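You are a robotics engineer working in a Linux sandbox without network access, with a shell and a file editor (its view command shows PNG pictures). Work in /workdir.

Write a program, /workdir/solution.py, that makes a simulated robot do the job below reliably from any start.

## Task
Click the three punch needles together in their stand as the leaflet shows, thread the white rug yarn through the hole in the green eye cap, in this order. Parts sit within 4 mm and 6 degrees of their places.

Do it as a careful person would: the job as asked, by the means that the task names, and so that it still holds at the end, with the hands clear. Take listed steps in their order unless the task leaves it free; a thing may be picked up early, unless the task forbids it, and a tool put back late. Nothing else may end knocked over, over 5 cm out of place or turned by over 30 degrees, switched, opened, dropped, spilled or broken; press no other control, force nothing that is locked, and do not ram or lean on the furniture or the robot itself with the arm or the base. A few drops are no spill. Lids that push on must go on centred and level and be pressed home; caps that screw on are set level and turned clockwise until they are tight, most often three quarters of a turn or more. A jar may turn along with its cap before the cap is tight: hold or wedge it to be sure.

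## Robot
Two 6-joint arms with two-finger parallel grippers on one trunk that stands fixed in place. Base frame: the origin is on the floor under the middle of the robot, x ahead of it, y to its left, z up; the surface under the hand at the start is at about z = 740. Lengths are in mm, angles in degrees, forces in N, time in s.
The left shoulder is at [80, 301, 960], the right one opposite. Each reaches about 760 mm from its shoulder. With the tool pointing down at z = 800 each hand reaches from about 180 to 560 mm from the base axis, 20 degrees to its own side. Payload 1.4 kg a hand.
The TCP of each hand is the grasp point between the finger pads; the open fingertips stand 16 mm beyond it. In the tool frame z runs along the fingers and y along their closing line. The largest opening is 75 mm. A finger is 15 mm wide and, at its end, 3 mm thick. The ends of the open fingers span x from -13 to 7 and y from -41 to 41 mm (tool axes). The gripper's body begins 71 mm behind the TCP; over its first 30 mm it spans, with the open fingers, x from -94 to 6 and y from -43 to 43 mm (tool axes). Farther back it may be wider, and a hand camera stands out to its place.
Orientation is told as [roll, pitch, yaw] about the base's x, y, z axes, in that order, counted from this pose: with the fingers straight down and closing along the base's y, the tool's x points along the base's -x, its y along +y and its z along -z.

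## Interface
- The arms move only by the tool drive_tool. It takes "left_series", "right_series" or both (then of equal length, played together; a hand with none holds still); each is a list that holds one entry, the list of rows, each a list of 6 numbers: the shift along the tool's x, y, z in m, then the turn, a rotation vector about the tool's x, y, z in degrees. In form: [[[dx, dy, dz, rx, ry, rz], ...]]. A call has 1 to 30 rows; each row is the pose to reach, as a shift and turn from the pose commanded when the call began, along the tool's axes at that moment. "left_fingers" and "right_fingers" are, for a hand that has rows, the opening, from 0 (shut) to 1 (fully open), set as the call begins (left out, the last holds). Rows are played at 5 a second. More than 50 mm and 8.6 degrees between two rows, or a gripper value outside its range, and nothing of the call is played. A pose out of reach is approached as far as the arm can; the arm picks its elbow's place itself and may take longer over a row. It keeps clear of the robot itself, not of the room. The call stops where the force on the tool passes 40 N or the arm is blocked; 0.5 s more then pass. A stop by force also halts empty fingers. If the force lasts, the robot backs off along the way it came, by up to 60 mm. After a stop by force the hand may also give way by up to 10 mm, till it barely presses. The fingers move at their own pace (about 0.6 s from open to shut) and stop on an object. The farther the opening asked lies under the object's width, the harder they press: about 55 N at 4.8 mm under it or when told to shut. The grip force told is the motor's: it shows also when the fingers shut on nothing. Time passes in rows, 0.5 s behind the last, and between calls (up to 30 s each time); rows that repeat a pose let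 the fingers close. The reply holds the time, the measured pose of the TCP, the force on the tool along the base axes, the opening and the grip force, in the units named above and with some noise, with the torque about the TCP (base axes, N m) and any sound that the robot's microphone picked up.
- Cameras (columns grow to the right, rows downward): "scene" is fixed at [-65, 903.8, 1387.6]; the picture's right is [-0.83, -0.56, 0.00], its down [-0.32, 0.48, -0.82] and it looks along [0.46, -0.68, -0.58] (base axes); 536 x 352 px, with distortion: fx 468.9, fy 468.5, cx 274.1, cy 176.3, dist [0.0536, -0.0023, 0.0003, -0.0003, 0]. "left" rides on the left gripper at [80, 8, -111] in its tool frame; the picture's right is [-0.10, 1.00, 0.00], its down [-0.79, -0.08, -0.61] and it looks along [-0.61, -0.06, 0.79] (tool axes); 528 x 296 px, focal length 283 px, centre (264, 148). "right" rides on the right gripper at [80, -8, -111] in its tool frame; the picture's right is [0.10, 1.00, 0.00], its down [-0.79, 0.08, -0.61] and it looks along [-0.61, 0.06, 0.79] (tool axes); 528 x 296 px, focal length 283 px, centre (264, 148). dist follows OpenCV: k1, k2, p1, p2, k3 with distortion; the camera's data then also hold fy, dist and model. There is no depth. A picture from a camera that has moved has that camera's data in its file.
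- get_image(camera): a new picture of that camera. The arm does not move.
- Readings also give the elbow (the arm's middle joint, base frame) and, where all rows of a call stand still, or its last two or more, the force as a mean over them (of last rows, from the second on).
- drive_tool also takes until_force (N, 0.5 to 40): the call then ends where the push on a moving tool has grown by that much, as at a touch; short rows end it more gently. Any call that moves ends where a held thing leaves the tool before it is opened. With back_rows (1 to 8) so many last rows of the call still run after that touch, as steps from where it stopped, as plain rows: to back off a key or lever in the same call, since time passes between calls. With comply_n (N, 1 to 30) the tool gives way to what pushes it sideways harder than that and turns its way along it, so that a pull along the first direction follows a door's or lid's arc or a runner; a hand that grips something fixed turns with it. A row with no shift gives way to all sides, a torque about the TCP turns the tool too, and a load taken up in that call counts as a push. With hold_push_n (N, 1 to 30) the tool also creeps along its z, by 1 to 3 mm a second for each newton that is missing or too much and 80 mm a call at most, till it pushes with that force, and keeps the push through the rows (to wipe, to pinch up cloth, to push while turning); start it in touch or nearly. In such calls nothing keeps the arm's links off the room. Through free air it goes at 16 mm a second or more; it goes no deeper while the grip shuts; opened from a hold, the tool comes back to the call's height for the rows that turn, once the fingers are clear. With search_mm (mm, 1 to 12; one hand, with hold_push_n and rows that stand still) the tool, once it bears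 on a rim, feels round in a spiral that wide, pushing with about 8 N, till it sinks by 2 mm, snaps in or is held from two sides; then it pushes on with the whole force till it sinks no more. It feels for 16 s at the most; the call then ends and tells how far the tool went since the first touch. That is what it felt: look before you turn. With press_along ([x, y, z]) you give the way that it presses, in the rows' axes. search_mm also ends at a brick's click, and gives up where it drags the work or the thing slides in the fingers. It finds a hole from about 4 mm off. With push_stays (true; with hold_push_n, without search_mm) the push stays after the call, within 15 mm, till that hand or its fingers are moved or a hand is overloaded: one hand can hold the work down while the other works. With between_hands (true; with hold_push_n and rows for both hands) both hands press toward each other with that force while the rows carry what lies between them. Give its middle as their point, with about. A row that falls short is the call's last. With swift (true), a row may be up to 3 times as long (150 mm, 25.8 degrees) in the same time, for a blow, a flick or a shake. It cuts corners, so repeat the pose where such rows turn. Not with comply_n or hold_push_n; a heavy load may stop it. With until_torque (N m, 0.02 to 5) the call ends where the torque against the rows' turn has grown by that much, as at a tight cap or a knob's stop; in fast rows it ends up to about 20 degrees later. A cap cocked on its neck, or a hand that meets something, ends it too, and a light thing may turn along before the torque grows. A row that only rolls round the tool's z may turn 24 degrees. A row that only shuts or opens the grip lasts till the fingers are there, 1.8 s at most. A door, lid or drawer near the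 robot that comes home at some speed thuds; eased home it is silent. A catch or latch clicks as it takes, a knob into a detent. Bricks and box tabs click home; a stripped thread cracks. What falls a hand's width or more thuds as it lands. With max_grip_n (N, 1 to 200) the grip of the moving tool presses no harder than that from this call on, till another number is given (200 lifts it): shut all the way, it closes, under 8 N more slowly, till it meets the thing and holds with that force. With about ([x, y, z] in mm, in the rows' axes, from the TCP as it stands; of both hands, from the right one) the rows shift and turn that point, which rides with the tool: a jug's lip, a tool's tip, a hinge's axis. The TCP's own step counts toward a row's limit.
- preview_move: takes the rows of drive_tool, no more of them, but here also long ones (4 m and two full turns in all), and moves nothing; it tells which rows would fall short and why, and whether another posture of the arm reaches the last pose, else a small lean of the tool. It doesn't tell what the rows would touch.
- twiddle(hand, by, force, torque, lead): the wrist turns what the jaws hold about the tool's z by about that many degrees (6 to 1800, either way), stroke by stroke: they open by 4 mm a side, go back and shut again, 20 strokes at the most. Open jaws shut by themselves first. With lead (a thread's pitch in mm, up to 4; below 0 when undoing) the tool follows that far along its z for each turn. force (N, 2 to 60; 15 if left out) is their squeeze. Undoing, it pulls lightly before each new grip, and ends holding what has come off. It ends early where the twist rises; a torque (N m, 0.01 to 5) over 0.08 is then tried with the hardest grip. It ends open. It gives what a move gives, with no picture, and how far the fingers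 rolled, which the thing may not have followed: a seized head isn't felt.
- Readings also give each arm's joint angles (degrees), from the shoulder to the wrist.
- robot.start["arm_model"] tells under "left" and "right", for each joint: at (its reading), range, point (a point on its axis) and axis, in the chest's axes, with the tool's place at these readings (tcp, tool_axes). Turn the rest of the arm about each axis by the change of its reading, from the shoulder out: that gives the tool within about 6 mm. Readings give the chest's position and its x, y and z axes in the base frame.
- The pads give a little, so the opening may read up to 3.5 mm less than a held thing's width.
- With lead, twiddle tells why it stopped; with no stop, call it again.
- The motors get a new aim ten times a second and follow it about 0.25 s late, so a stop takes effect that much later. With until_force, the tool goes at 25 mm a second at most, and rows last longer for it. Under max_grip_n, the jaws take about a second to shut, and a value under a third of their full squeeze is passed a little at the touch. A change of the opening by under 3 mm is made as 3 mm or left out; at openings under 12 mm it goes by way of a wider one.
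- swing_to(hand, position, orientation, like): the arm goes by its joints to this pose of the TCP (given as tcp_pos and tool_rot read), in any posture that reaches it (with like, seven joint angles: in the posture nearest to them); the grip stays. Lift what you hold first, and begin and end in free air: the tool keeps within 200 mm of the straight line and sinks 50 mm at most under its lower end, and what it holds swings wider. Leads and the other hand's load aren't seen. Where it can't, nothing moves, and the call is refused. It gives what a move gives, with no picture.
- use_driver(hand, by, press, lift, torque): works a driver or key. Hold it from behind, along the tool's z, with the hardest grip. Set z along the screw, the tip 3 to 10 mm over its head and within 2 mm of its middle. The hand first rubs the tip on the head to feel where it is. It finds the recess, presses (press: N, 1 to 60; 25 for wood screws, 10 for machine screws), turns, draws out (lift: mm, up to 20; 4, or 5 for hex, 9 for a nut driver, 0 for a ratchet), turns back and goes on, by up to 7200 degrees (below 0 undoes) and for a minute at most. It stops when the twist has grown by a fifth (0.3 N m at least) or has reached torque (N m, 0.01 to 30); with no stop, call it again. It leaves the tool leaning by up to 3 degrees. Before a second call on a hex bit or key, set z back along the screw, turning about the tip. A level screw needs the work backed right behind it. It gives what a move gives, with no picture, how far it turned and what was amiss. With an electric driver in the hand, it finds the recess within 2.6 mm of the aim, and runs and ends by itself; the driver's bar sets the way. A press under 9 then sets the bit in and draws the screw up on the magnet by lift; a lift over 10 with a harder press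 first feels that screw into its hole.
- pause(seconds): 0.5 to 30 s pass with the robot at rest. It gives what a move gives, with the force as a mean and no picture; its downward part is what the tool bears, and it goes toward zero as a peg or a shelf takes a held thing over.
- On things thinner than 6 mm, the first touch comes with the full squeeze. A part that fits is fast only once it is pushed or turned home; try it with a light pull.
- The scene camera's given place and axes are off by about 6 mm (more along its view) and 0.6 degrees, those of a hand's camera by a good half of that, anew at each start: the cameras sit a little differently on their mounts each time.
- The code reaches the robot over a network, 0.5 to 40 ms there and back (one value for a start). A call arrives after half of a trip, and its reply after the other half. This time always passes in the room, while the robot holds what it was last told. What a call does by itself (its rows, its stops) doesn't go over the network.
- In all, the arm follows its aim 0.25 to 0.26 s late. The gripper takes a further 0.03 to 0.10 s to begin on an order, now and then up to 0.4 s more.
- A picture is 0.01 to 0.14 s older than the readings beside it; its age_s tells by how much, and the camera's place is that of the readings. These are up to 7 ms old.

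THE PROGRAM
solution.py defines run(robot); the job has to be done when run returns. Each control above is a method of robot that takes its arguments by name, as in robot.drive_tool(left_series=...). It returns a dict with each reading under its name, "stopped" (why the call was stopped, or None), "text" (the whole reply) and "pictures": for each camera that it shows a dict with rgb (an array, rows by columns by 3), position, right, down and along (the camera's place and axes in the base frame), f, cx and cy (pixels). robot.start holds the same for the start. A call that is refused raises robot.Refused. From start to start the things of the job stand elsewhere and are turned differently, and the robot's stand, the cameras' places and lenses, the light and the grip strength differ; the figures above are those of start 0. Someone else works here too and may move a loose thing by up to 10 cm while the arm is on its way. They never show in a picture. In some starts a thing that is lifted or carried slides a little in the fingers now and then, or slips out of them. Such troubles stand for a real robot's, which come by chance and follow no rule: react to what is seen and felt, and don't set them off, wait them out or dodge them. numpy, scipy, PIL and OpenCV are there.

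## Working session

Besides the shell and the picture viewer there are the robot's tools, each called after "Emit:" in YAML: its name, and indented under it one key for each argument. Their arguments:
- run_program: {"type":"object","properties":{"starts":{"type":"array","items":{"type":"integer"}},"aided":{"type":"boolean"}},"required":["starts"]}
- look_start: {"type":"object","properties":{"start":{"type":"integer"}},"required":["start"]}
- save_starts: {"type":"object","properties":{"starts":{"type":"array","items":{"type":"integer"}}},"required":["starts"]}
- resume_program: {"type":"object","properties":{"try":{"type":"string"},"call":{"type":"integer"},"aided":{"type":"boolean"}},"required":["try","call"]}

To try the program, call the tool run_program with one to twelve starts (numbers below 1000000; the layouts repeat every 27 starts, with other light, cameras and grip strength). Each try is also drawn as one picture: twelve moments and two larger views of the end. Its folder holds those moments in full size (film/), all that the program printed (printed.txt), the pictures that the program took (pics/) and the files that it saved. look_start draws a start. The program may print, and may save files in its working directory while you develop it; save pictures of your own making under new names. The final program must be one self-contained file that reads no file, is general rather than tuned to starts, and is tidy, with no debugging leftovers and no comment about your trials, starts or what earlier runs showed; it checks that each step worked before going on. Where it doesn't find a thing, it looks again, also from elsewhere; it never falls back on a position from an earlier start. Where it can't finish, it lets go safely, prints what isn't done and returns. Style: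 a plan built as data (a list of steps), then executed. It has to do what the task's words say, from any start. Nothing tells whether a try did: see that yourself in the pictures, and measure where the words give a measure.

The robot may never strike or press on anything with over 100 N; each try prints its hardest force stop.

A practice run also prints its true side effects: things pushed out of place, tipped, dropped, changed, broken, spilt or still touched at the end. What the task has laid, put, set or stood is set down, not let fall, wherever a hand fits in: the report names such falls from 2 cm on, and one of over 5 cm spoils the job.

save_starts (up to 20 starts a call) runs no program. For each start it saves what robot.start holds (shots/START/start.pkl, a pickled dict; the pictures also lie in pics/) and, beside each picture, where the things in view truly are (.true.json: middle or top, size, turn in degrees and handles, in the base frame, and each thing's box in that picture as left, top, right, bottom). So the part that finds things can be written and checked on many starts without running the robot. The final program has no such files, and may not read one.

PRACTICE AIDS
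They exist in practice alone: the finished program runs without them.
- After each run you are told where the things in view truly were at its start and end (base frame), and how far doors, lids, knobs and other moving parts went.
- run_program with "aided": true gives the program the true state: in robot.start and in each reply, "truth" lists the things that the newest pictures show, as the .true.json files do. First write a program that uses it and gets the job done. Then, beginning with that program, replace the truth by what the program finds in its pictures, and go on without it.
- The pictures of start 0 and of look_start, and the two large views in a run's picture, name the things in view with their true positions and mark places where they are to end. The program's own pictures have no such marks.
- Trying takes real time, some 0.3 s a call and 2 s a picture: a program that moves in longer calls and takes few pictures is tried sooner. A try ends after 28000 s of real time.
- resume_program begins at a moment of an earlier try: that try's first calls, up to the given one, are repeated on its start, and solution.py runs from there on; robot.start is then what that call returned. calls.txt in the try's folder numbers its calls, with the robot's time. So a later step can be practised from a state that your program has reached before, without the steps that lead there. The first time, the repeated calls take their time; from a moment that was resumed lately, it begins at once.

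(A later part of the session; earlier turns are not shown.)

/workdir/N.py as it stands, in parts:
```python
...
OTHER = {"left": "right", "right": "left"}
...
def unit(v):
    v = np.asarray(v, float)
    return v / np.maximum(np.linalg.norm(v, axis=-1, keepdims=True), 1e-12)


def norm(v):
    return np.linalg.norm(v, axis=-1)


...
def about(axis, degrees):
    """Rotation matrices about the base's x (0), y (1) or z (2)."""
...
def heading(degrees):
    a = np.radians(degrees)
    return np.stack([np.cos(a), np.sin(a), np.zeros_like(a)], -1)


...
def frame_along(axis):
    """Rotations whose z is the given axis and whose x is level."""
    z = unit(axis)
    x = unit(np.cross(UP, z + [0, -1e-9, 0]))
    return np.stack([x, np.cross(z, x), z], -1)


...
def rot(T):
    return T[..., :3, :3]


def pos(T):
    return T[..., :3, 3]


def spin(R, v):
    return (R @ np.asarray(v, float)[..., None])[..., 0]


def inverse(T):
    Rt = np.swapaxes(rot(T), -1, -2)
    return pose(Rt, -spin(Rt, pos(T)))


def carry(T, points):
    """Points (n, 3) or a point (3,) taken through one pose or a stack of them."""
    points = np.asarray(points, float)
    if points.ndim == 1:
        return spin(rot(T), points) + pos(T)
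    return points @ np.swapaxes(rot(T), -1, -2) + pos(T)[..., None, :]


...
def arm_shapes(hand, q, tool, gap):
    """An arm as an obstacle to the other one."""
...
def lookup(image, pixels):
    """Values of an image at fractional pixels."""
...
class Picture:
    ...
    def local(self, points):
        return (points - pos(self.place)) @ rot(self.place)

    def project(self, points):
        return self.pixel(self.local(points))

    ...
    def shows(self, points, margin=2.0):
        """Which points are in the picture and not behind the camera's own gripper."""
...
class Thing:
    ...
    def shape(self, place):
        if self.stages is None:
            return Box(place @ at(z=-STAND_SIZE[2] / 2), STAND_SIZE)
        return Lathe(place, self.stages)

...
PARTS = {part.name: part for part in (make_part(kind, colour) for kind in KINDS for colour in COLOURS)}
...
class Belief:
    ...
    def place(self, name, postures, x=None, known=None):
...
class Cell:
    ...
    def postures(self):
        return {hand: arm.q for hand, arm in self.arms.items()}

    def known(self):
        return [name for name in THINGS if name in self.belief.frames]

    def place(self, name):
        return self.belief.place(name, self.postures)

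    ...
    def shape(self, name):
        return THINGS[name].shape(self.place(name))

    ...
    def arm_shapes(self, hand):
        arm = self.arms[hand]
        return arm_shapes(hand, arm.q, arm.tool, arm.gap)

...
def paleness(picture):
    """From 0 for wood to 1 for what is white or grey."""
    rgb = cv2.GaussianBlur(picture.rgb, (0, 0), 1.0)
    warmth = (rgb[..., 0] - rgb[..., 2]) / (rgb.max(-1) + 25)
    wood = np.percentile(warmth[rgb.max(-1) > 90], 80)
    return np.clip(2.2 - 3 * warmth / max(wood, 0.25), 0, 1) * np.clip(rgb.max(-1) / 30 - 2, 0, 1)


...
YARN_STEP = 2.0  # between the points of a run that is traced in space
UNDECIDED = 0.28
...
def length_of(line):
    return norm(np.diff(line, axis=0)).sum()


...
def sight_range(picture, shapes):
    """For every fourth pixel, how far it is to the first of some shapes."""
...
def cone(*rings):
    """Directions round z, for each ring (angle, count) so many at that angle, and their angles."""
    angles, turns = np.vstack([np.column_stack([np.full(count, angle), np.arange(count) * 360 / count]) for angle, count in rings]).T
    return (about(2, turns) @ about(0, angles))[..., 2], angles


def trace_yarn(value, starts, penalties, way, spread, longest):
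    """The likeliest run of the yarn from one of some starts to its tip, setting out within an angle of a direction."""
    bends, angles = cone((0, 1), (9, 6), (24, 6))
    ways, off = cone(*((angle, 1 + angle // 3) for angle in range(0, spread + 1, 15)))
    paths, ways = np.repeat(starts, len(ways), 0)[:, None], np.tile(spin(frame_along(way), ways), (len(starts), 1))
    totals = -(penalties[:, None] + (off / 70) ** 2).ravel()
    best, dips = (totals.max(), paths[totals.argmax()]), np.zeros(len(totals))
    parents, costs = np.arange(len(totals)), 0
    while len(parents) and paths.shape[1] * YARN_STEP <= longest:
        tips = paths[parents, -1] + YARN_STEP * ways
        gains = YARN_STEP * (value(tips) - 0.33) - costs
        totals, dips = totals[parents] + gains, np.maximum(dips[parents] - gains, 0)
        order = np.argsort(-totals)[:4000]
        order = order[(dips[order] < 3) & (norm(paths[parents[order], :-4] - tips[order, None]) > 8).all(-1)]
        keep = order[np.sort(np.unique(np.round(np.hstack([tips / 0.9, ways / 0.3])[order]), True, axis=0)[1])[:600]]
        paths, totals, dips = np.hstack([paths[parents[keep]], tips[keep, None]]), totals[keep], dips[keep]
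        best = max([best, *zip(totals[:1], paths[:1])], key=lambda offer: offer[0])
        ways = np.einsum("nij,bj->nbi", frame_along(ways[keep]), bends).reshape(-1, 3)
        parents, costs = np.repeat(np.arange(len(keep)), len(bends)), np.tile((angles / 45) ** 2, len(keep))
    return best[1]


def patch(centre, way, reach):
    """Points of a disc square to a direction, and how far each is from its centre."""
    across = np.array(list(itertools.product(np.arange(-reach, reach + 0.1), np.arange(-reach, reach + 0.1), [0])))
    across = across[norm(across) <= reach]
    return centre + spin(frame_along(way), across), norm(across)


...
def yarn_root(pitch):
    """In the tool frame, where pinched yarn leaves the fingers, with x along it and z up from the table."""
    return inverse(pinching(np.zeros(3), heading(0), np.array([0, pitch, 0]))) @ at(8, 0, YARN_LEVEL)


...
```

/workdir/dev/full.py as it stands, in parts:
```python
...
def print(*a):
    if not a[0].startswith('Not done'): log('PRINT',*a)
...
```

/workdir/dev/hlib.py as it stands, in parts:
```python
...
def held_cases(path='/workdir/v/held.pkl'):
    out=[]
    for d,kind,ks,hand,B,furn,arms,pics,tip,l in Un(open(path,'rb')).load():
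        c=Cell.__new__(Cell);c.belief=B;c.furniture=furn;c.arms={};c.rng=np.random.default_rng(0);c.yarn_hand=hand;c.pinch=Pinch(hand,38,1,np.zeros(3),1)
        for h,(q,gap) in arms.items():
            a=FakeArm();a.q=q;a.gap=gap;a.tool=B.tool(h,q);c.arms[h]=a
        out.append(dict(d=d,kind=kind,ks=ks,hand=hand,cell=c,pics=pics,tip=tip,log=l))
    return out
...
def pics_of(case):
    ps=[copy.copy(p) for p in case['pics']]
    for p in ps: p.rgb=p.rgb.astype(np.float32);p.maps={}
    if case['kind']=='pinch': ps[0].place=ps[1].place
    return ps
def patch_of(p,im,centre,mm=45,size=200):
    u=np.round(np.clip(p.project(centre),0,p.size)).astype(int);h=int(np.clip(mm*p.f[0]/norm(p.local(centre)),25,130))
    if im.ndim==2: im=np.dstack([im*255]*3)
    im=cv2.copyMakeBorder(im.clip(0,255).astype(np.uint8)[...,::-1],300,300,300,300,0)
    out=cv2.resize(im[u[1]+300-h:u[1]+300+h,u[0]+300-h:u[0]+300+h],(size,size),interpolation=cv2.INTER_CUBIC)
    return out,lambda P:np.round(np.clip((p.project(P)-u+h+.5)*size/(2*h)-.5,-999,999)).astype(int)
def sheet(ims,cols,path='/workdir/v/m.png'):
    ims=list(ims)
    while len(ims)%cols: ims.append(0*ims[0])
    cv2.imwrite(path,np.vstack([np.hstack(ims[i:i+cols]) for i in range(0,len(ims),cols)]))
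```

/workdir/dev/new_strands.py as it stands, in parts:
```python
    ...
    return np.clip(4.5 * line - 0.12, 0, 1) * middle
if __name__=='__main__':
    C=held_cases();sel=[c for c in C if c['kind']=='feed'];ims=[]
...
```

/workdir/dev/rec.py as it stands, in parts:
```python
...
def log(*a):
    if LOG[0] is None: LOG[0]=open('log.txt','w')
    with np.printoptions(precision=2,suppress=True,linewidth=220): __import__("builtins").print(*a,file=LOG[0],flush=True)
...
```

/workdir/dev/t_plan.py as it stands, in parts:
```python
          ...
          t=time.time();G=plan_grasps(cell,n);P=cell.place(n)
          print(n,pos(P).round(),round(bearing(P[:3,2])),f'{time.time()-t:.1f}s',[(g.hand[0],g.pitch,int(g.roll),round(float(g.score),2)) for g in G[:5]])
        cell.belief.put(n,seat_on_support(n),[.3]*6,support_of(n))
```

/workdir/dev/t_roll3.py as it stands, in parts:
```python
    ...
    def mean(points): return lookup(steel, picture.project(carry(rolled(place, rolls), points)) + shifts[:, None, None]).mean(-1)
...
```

View /workdir/v/m.png

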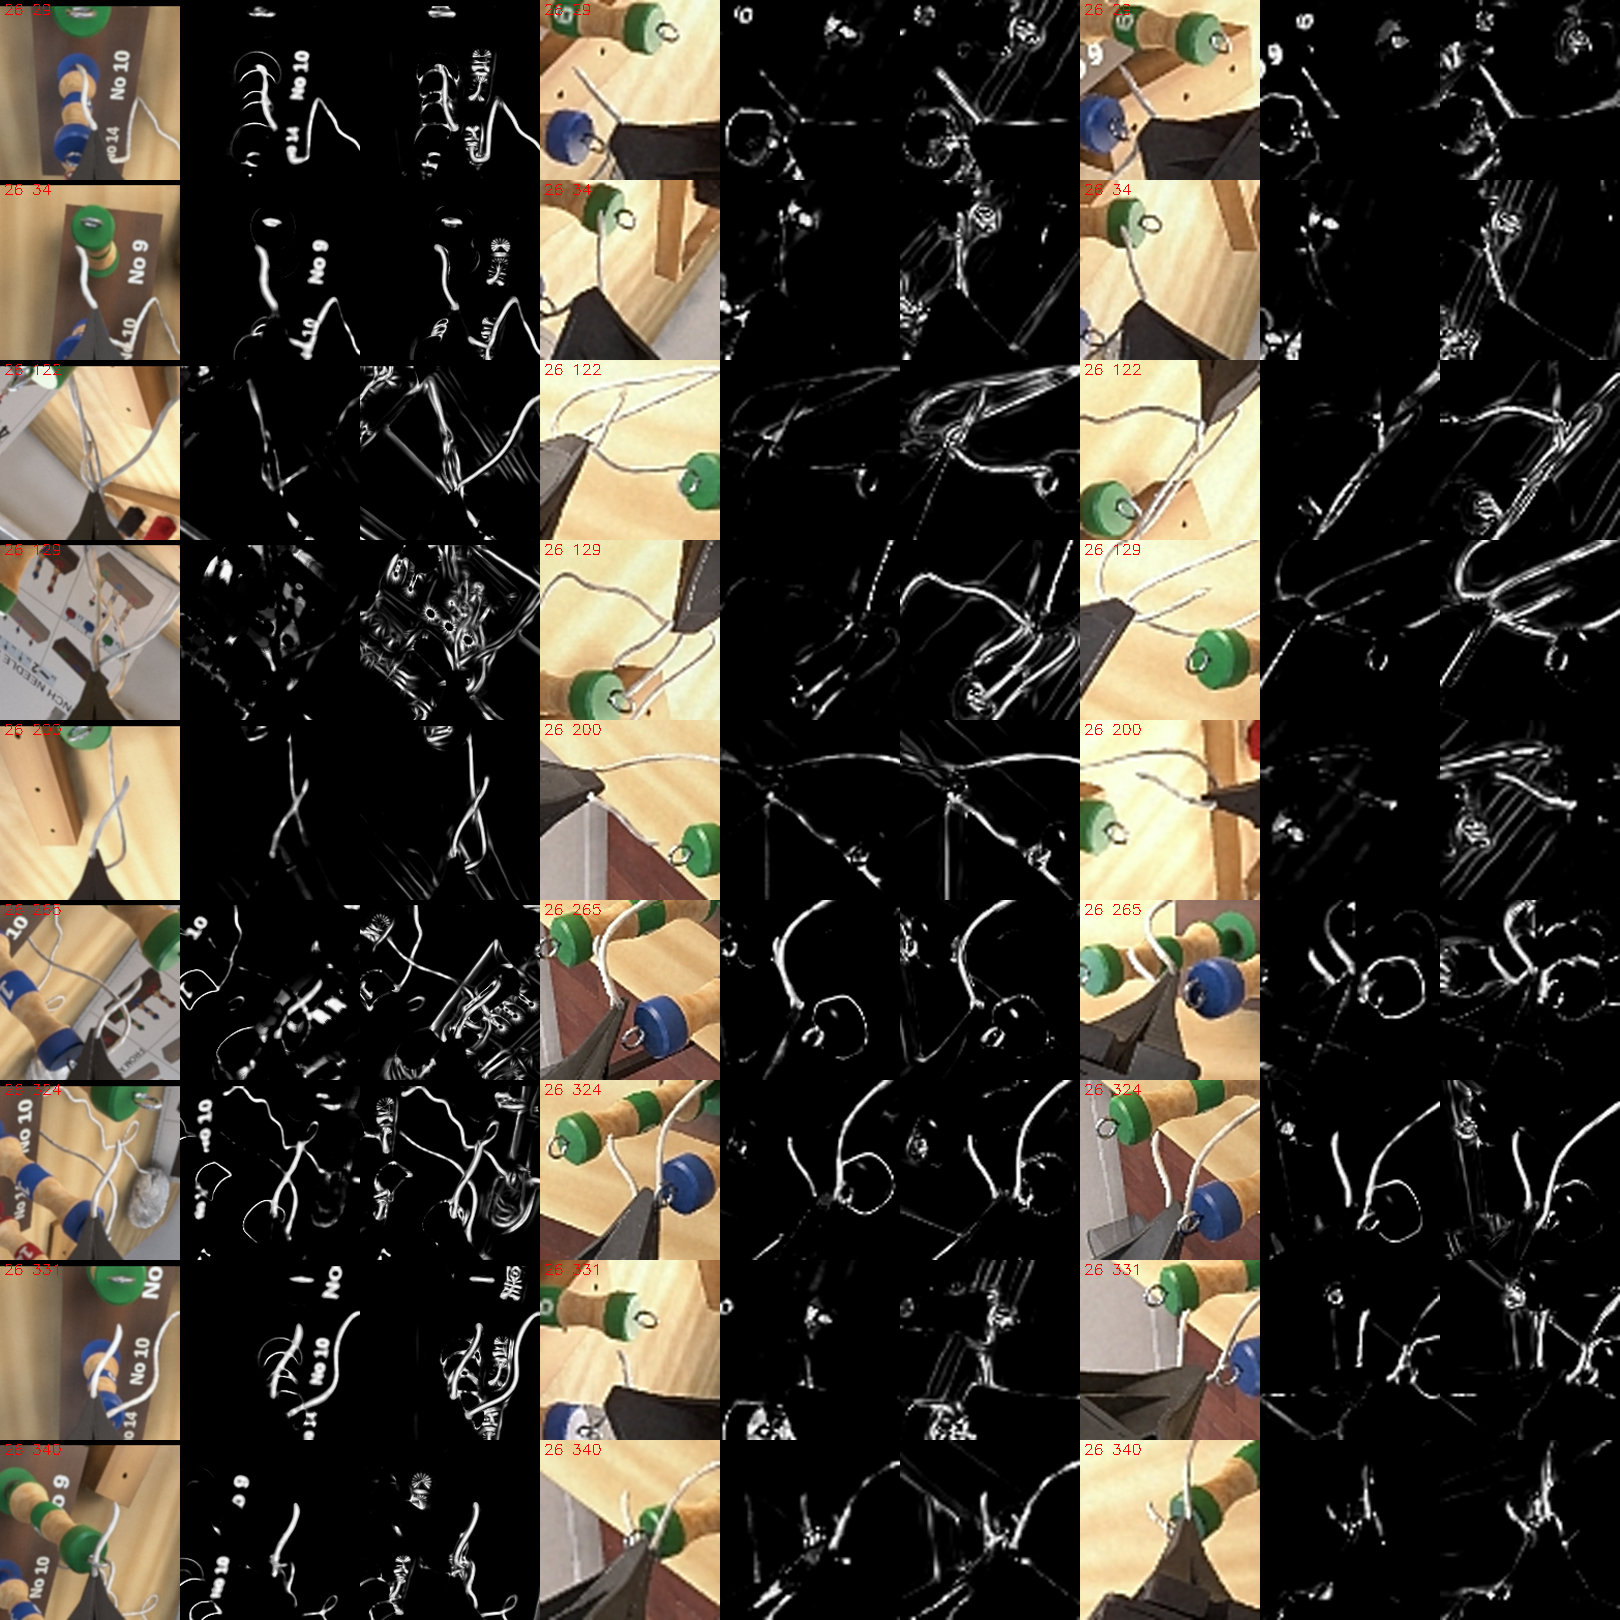

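```bash
cd /workdir/dev; export OMP_NUM_THREADS=1 OPENBLAS_NUM_THREADS=1; cat > new_trace.py <<'EOF'
from hlib import *
def strands(picture, width):
    """For each pixel, from 0 to 1, how much it looks like the middle of a pale line of a width, and that line's doubled angle."""
    rgb = picture.rgb
    shades = np.dstack([rgb.mean(-1), 1.3 * (rgb[..., 0] - rgb[..., 2]), 1.3 * (rgb[..., 1] - rgb[..., ::2].mean(-1))])
    offsets, angles, contrasts = np.arange(-int(1.6 * width + 2), int(1.6 * width + 2) + 1.0), np.arange(0, 180, 22.5), []
    for angle in angles:
        along, across = np.moveaxis(np.stack(np.meshgrid(offsets, offsets), -1) @ about(2, angle)[:2, :2], -1, 0)
        kernels = [np.exp(-(along / (0.85 * width + 0.7)) ** 2 - ((across - side * (0.75 * width + 1)) / (0.23 * width + 0.35)) ** 2)
                   for side in (-1, 0, 1)]
        left, middle, right = (cv2.filter2D(shades, -1, kernel / kernel.sum()) for kernel in kernels)
        step, rise = right - left, middle - left
        between = np.clip(np.sum(rise * step, -1) / (np.sum(step**2, -1) + 1), 0, 1)
        contrasts.append(norm(rise - between[..., None] * step) - 0.07 * norm(step))
    soft = cv2.GaussianBlur(rgb, (0, 0), 0.2 * width)
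    bright = soft.max(-1)
    pale = np.clip((0.33 - (bright - soft.min(-1)) / (bright + 25)) / 0.14, 0, 1) * np.clip(bright / 40 - 1.7, 0, 1)
    line = np.maximum(np.max(contrasts, 0), 0) * pale / (0.3 * bright + 90)
    line = np.clip(4.5 * line - 0.12, 0, 1) * line / (cv2.dilate(line, np.ones((3, 3)), iterations=max(round(width / 3), 1)) + 0.005)
    slope = unit(np.maximum(np.stack(contrasts, -1), 0) ** 2 @ heading(2 * angles)[:, :2])
    return np.dstack([line, line[..., None] * slope]).astype(np.float32)

def shown(image, picture, points, ways):
    """How well an image of strands shows yarn that runs through points along directions."""
    pixels = picture.project(points)
    run = (picture.project(points + ways) - pixels) * norm(points - pos(picture.place))[..., None] / picture.f[0]
    line, cosine, sine = np.moveaxis(lookup(image, pixels), -1, 0)
    agrees = ((run[..., 0] ** 2 - run[..., 1] ** 2) * cosine + 2 * run[..., 0] * run[..., 1] * sine) / (norm(run) ** 2 + 1e-3)
    return np.maximum(line - ORI * np.minimum(2 * norm(run), 1) * (line - agrees), 0)
ORI=float(os.environ.get('ORI',0.6))
def yarn_evidence(cell, picture, spot):
    width, other = 3 * picture.f[0] / norm(picture.local(spot)), OTHER[picture.camera]
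    image = strands(picture, width)
    pale = cv2.blur(paleness(picture) * np.clip((picture.rgb.min(-1) - 60) / 100, 0, 1), (5 * round(width) + 1,) * 2)
    floor = np.clip(pale - 0.4, 0, UNDECIDED)
    shapes = arm_shapes(other, picture.postures[other], cell.belief.place(other, picture.postures), cell.arms[other].gap)
    ranges = sight_range(picture, shapes + [cell.shape(name) for name in cell.known() if name in PARTS])

    def value(points, ways):
        pixels = picture.project(points)
        hidden = norm(points - pos(picture.place)) > lookup(ranges, pixels / 4) + 3
        least = np.maximum(lookup(floor, pixels), UNDECIDED * hidden)
        return np.where(picture.shows(points), np.maximum(shown(image, picture, points, ways), least), UNDECIDED)
    return value

def agreement(cell, pictures, spot):
    evidence = [yarn_evidence(cell, picture, spot) for picture in pictures]
    def value(points, ways):
        values = np.array([shown(points, ways) for shown in evidence])
        return np.exp(np.log(values + FL).mean(0)) - FL
    return value
FL=float(os.environ.get('FL',0.08))
def trace_yarn(value, starts, penalties, way, spread, shortest, longest):
    bends, angles = cone((0, 1), (9, 6), (24, 6))
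    ways, off = cone(*((angle, 1 + angle // 3) for angle in range(0, spread + 1, 15)))
    paths, ways = np.repeat(starts, len(ways), 0)[:, None], np.tile(spin(frame_along(way), ways), (len(starts), 1))
    totals = -(penalties[:, None] + (off / 70) ** 2).ravel()
    best, dips = (totals.max() - 99 * shortest, paths[totals.argmax()]), np.zeros(len(totals))
    parents, costs = np.arange(len(totals)), 0
    while len(parents) and (length := paths.shape[1] * YARN_STEP) <= longest:
        tips = paths[parents, -1] + YARN_STEP * ways
        gains = YARN_STEP * (value(tips, ways) - TH) - costs
        totals, dips = totals[parents] + gains, np.maximum(dips[parents] - gains, 0) * (length > shortest)
        order = np.argsort(-totals)[:4000]
        order = order[(dips[order] < 3) & (norm(paths[parents[order], :-4] - tips[order, None]) > 8).all(-1)]
        keep = order[np.sort(np.unique(np.round(np.hstack([tips / 0.9, ways / 0.3])[order]), True, axis=0)[1])[:600]]
        paths, totals, dips = np.hstack([paths[parents[keep]], tips[keep, None]]), totals[keep], dips[keep]
        best = max([best, *zip(totals[:1] - 99 * max(shortest - length, 0), paths[:1])], key=lambda offer: offer[0])
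        ways = np.einsum("nij,bj->nbi", frame_along(ways[keep]), bends).reshape(-1, 3)
        parents, costs = np.repeat(np.arange(len(keep)), len(bends)), np.tile((angles / 45) ** 2, len(keep))
    return best[1]
TH=float(os.environ.get('TH',0.4))
def held_end(cell, pictures, flat, lengths):
    tool = cell.arms[cell.yarn_hand].tool
    root = tool @ yarn_root(cell.pinch.angles[1])
    seen = agreement(cell, pictures, carry(root, [15, 0, 0]))
    def value(points, ways):
        return seen(points, ways) - flat * ((points - pos(root)) @ rot(root)[:, 2] / 5) ** 2
    starts, off = patch(pos(root), rot(root)[:, 0], 3)
    line = trace_yarn(value, starts, 0.15 * off**2, rot(root)[:, 0], 45, *lengths)
    return carry(inverse(tool), line), (seen(line[1:], unit(np.diff(line, axis=0))).mean() if len(line) > 1 else 0)
if __name__=='__main__':
    C=held_cases();ims=[];kind=sys.argv[1];a,b,st=(int(x) for x in sys.argv[2:5]);L0=36;n=-1
    for i,c in enumerate(C):
        cell=c['cell'];tool=cell.arms[c['hand']].tool
        if c['kind']!=kind: continue
        n+=1
        if n not in range(a,b,st): continue
        ps=pics_of(c);t=time.time()
        if kind=='pinch': r,q=held_end(cell,ps,True,(0,68));ps=ps[1:]
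        else:
            p=[x for x in C[:i] if x['kind']=='pinch'][-1];L0=length_of(held_end(p['cell'],pics_of(p),True,(0,68))[0]);t=time.time()
            r,q=held_end(cell,ps,False,(0.9*L0,1.15*L0) if os.environ.get('FIXED','1')=='1' else (0,68))
        print(n,c['d'][4:],c['ks'][0],len(ps),f'L0 {L0:.0f} L {length_of(r):.0f} q {q:.2f}',r[-1].round(),None if c['tip'] is None else (c['tip']-r[-1]).round(),f'{time.time()-t:.1f}s')
        row=[]
        for p in ps[:3]:
            im,px=patch_of(p,p.rgb,carry(tool,[25,0,18]),40,180)
            for v in px(carry(tool,r[::-2])): cv2.circle(im,tuple(map(int,v)),1,(0,0,255),-1)
            row.append(im)
        cv2.putText(row[0],f"{n}",(3,14),0,.5,(255,0,0),2);ims+=row+[0*row[0]]*((3-len(row))*(kind=='feed'))
    sheet(ims,9)
EOF
timeout 500 python3 new_trace.py feed 0 27 1
```

```text
0 start26 29 3 L0 38 L 38 q 0.80 [27. -6. 47.] [ 1. -3.  2.] 1.4s
1 start26 34 3 L0 38 L 36 q 0.69 [21. -5. 47.] [ 4. -4.  6.] 1.4s
2 start26 34 4 L0 38 L 36 q 0.69 [21. -5. 47.] [ 4. -4.  5.] 1.8s
3 start26 122 3 L0 40 L 44 q 0.74 [28. 34. 30.] [-5. -3. -5.] 1.5s
4 start26 122 4 L0 40 L 44 q 0.58 [28. 34. 30.] [-6. -3. -5.] 1.8s
5 start26 129 3 L0 40 L 36 q 0.63 [26. 10. 40.] [ 20.  54. -16.] 1.4s
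6 start26 129 4 L0 40 L 44 q 0.61 [30. 37. 17.] [18. 30.  9.] 1.7s
7 start26 195 3 L0 40 L 44 q 0.76 [42.  5. 23.] [-33.  -8. -17.] 2.1s
8 start26 200 3 L0 40 L 40 q 0.61 [36. 19. 26.] [2. 1. 2.] 1.8s
9 start26 200 4 L0 40 L 40 q 0.62 [35. 19. 27.] [2. 1. 1.] 2.2s
10 start26 265 3 L0 32 L 36 q 0.66 [26. 22. 28.] [-18. -22. -23.] 1.7s
11 start26 265 4 L0 32 L 36 q 0.54 [29. 21. 29.] [-21. -21. -24.] 2.3s
12 start26 324 3 L0 36 L 34 q 0.85 [33. 15. 26.] [-37. -17. -17.] 2.0s
13 start26 324 4 L0 36 L 34 q 0.78 [33. 14. 26.] [-38. -15. -17.] 2.3s
14 start26 331 3 L0 36 L 34 q 0.80 [29. 15. 31.] [-39. -16. -19.] 1.8s
15 start26 336 3 L0 36 L 36 q 0.63 [32. 14. 32.] [-27. -16. -24.] 1.4s
16 start26 340 3 L0 36 L 36 q 0.69 [33. 13. 30.] [-29. -14. -24.] 1.4s
17 start2 229 1 L0 30 L 34 q 0.94 [22.  6. 41.] [-52. -51.   4.] 0.7s
18 start2 231 3 L0 30 L 28 q 0.70 [33.  7. 19.] [-45. -12.  -6.] 2.2s
19 start9 280 1 L0 30 L 34 q 0.96 [19. 12. 41.] [ 14.  -5. -27.] 0.7s
20 start9 282 3 L0 30 L 30 q 0.81 [35.  7.  9.] [-42.  -5.   1.] 2.1s
21 start15 312 1 L0 34 L 38 q 0.95 [26. 10. 40.] [ 13.  -5. -22.] 0.7s
22 start15 314 3 L0 34 L 34 q 0.73 [37.  0.  2.] [-78.  48.  10.] 2.1s
23 start16 195 1 L0 30 L 34 q 0.94 [37.  8.  3.] [-44.  -5.  12.] 0.7s
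24 start16 197 3 L0 30 L 30 q 0.63 [34.  7. 18.] [-41.  -7.  -3.] 1.7s
25 start16 211 1 L0 28 L 32 q 0.96 [33.  1.  3.] [-190. -107.   44.] 0.7s
26 start16 213 3 L0 28 L 26 q 0.65 [31.  6. 20.] [-38.  -6.  -7.] 1.7s
```

View /workdir/v/m.png

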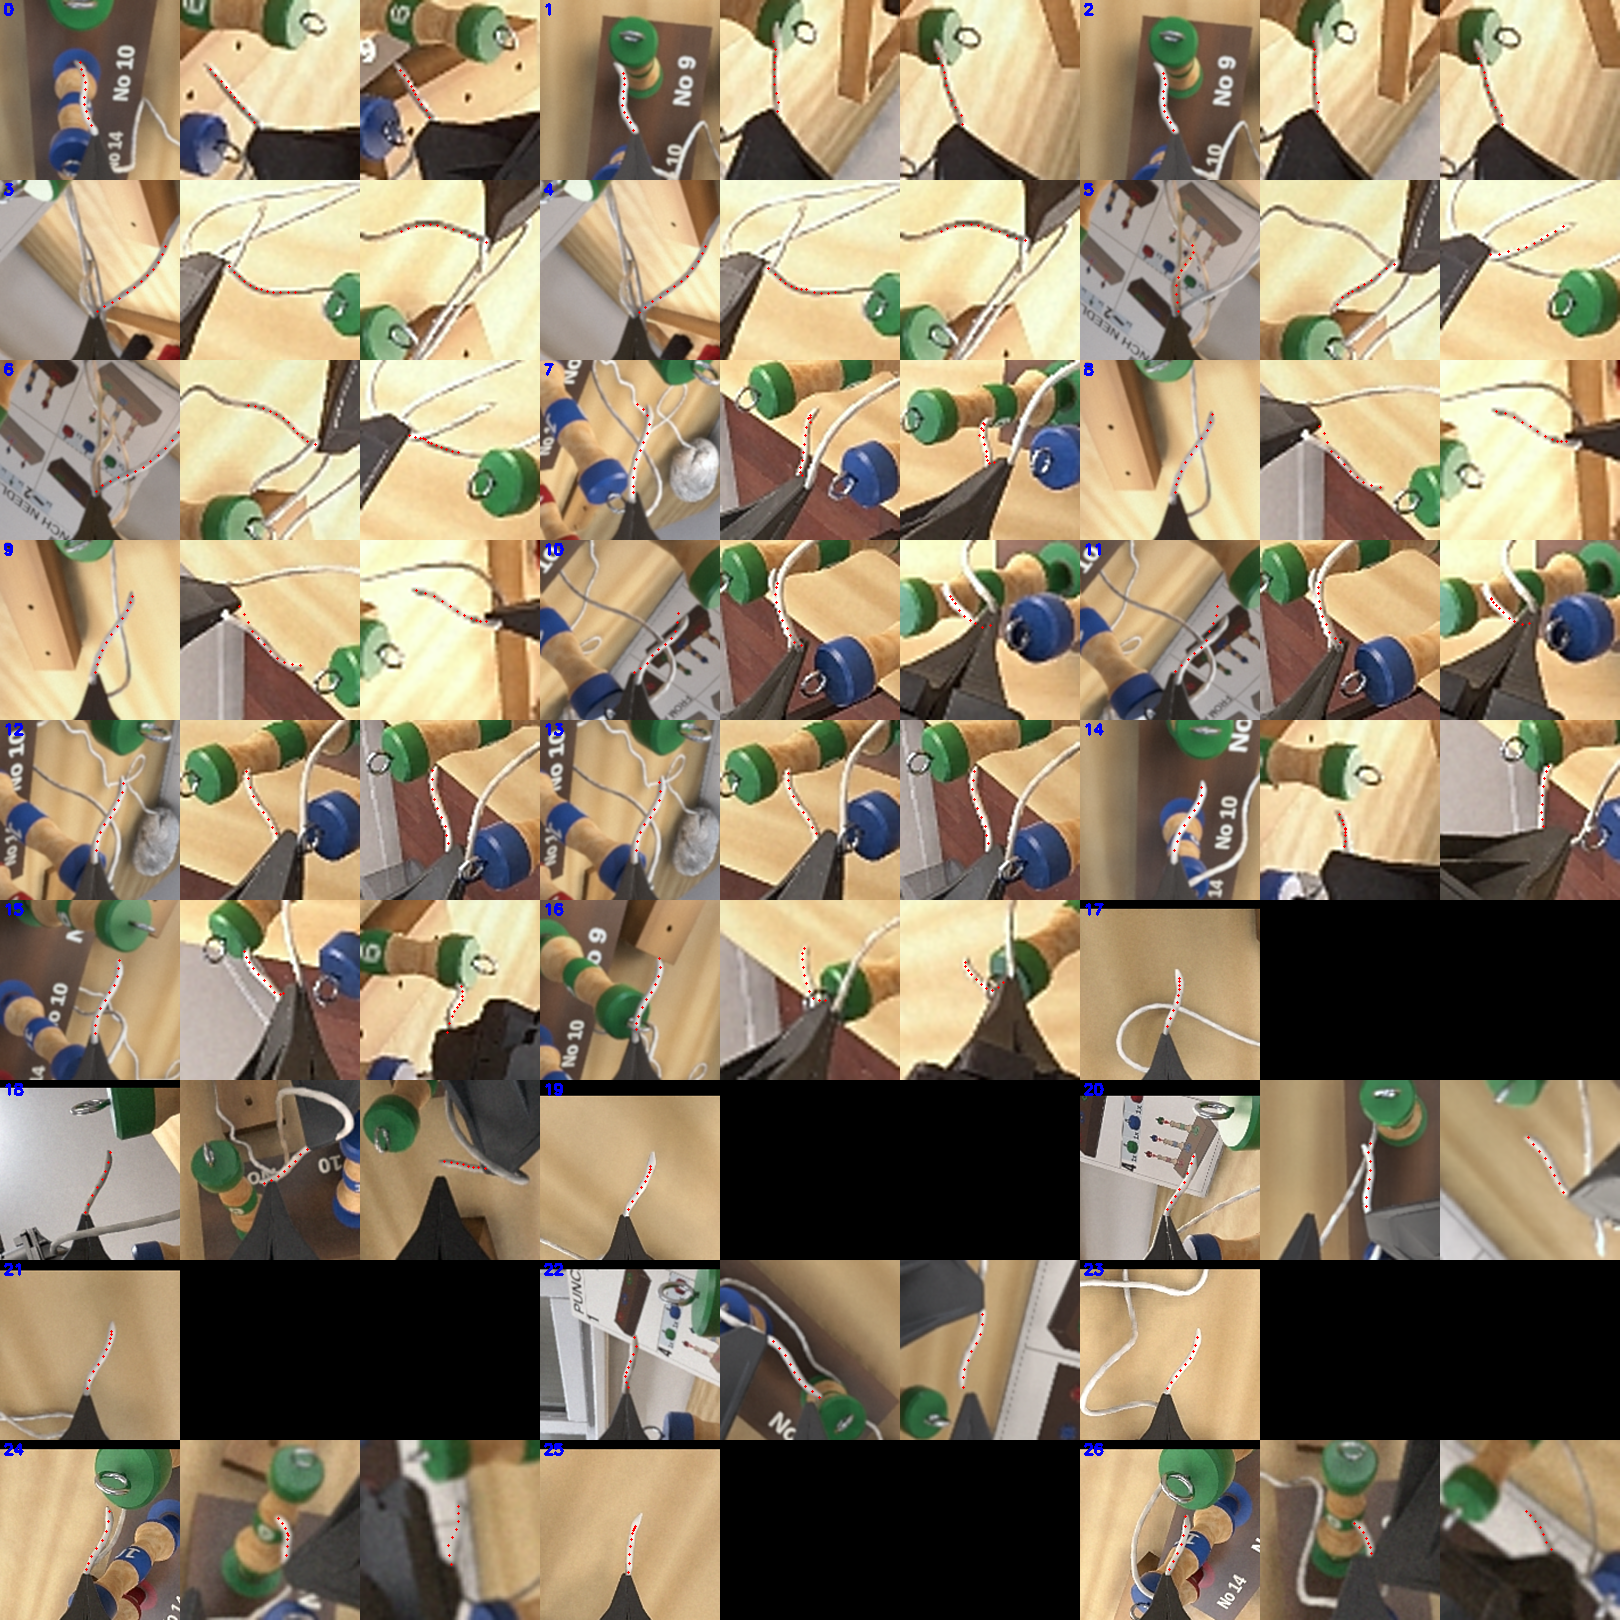

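```bash
cd /workdir/dev; export OMP_NUM_THREADS=1 OPENBLAS_NUM_THREADS=1; sed -i "s/        if n not in range(a,b,st): continue/        if n not in range(a,b,st) or len(c['pics'])<2: continue/" new_trace.py; timeout 500 python3 new_trace.py feed 27 99 1 | cut -c1-48 | paste - - ; cp ../v/m.png ../v/m2.png;  timeout 500 python3 new_trace.py pinch 0 99 1 | awk '{printf "%s:%s/%s ",$1,$8,$10}'
```

```text
28 start16 237 3 L0 32 L 34 q 0.81 [32. -3.  5.]	30 start16 261 3 L0 20 L 22 q 0.54 [27. -0. 18.]
32 start16 365 3 L0 68 L 78 q 0.32 [ 40.   2. -5	34 start16 381 3 L0 14 L 14 q 0.44 [14. -6.  4.]
37 start17 191 3 L0 30 L 34 q 0.58 [37. 13. 17.]	39 start17 200 3 L0 36 L 36 q 0.53 [38.  9. 25.]
41 start17 209 3 L0 32 L 32 q 0.48 [36.  7. 15.]	43 start17 218 3 L0 34 L 32 q 0.66 [35. 13. 13.]
45 start20 273 3 L0 22 L 24 q 0.76 [30. -3. 12.]	47 start20 328 3 L0 20 L 22 q 0.77 [28. -5. 12.]
49 start20 344 3 L0 30 L 30 q 0.57 [ 30. -16.  1	51 start20 357 3 L0 32 L 30 q 0.64 [ 33. -10.  1
53 start20 366 3 L0 30 L 28 q 0.71 [31. -8. 19.]	55 start20 375 3 L0 32 L 30 q 0.65 [ 30. -18.  1
57 start21 200 3 L0 32 L 34 q 0.52 [35. 17. 11.]	59 start21 245 3 L0 36 L 34 q 0.57 [40. -1. 18.]
61 start23 297 3 L0 34 L 38 q 0.75 [42. -6.  7.]	63 start26 234 3 L0 24 L 24 q 0.71 [ 18. -19.  2
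65 start26 279 3 L0 26 L 28 q 0.59 [ 20. -18.  3	67 start26 297 3 L0 18 L 20 q 0.61 [ 17. -13.  2
70 start8 220 3 L0 16 L 18 q 0.62 [24. -3. 14.] 	72 start8 325 3 L0 30 L 30 q 0.59 [ 26. -23.  14
74 start8 452 3 L0 68 L 78 q 0.50 [29.  3. 78.] 	
0:54/0.85 1:12/0.73 2:38/0.91 3:40/0.90 4:40/0.79 5:32/0.88 6:36/0.91 7:36/0.88 8:30/0.80 9:32/0.92 10:30/0.93 11:0/0.00 12:0/0.00 13:0/0.00 14:0/0.00 15:26/0.80 16:34/0.91 17:30/0.84 18:28/0.92 19:34/0.80 20:32/0.84 21:20/0.84 22:8/0.66 23:0/0.00 24:8/0.75 25:0/0.00 26:14/0.89 27:0/0.00 28:68/0.49 29:0/0.00 30:14/0.83 31:0/0.00 32:36/0.75 33:30/0.93 34:36/0.93 35:32/0.92 36:34/0.92 37:22/0.80 38:4/0.57 39:28/0.91 40:52/0.92 41:20/0.70 42:30/0.91 43:30/0.91 44:32/0.92 45:30/0.92 46:32/0.91 47:34/0.91 48:32/0.91 49:0/0.00 50:36/0.91 51:34/0.80 52:0/0.00 53:24/0.65 54:34/0.78 55:56/0.76 56:30/0.83 57:24/0.84 58:40/0.86 59:0/0.00 60:40/0.79 61:26/0.76 62:18/0.92 63:38/0.78 64:36/0.82 65:4/0.86 66:56/0.83 67:16/0.81 68:24/0.80 69:54/0.81 70:0/0.00 71:32/0.91 72:36/0.90 73:30/0.88 74:22/0.76 75:12/0.83 76:8/0.71 77:14/0.76 78:14/0.80 79:68/0.80 80:6/0.58 
```

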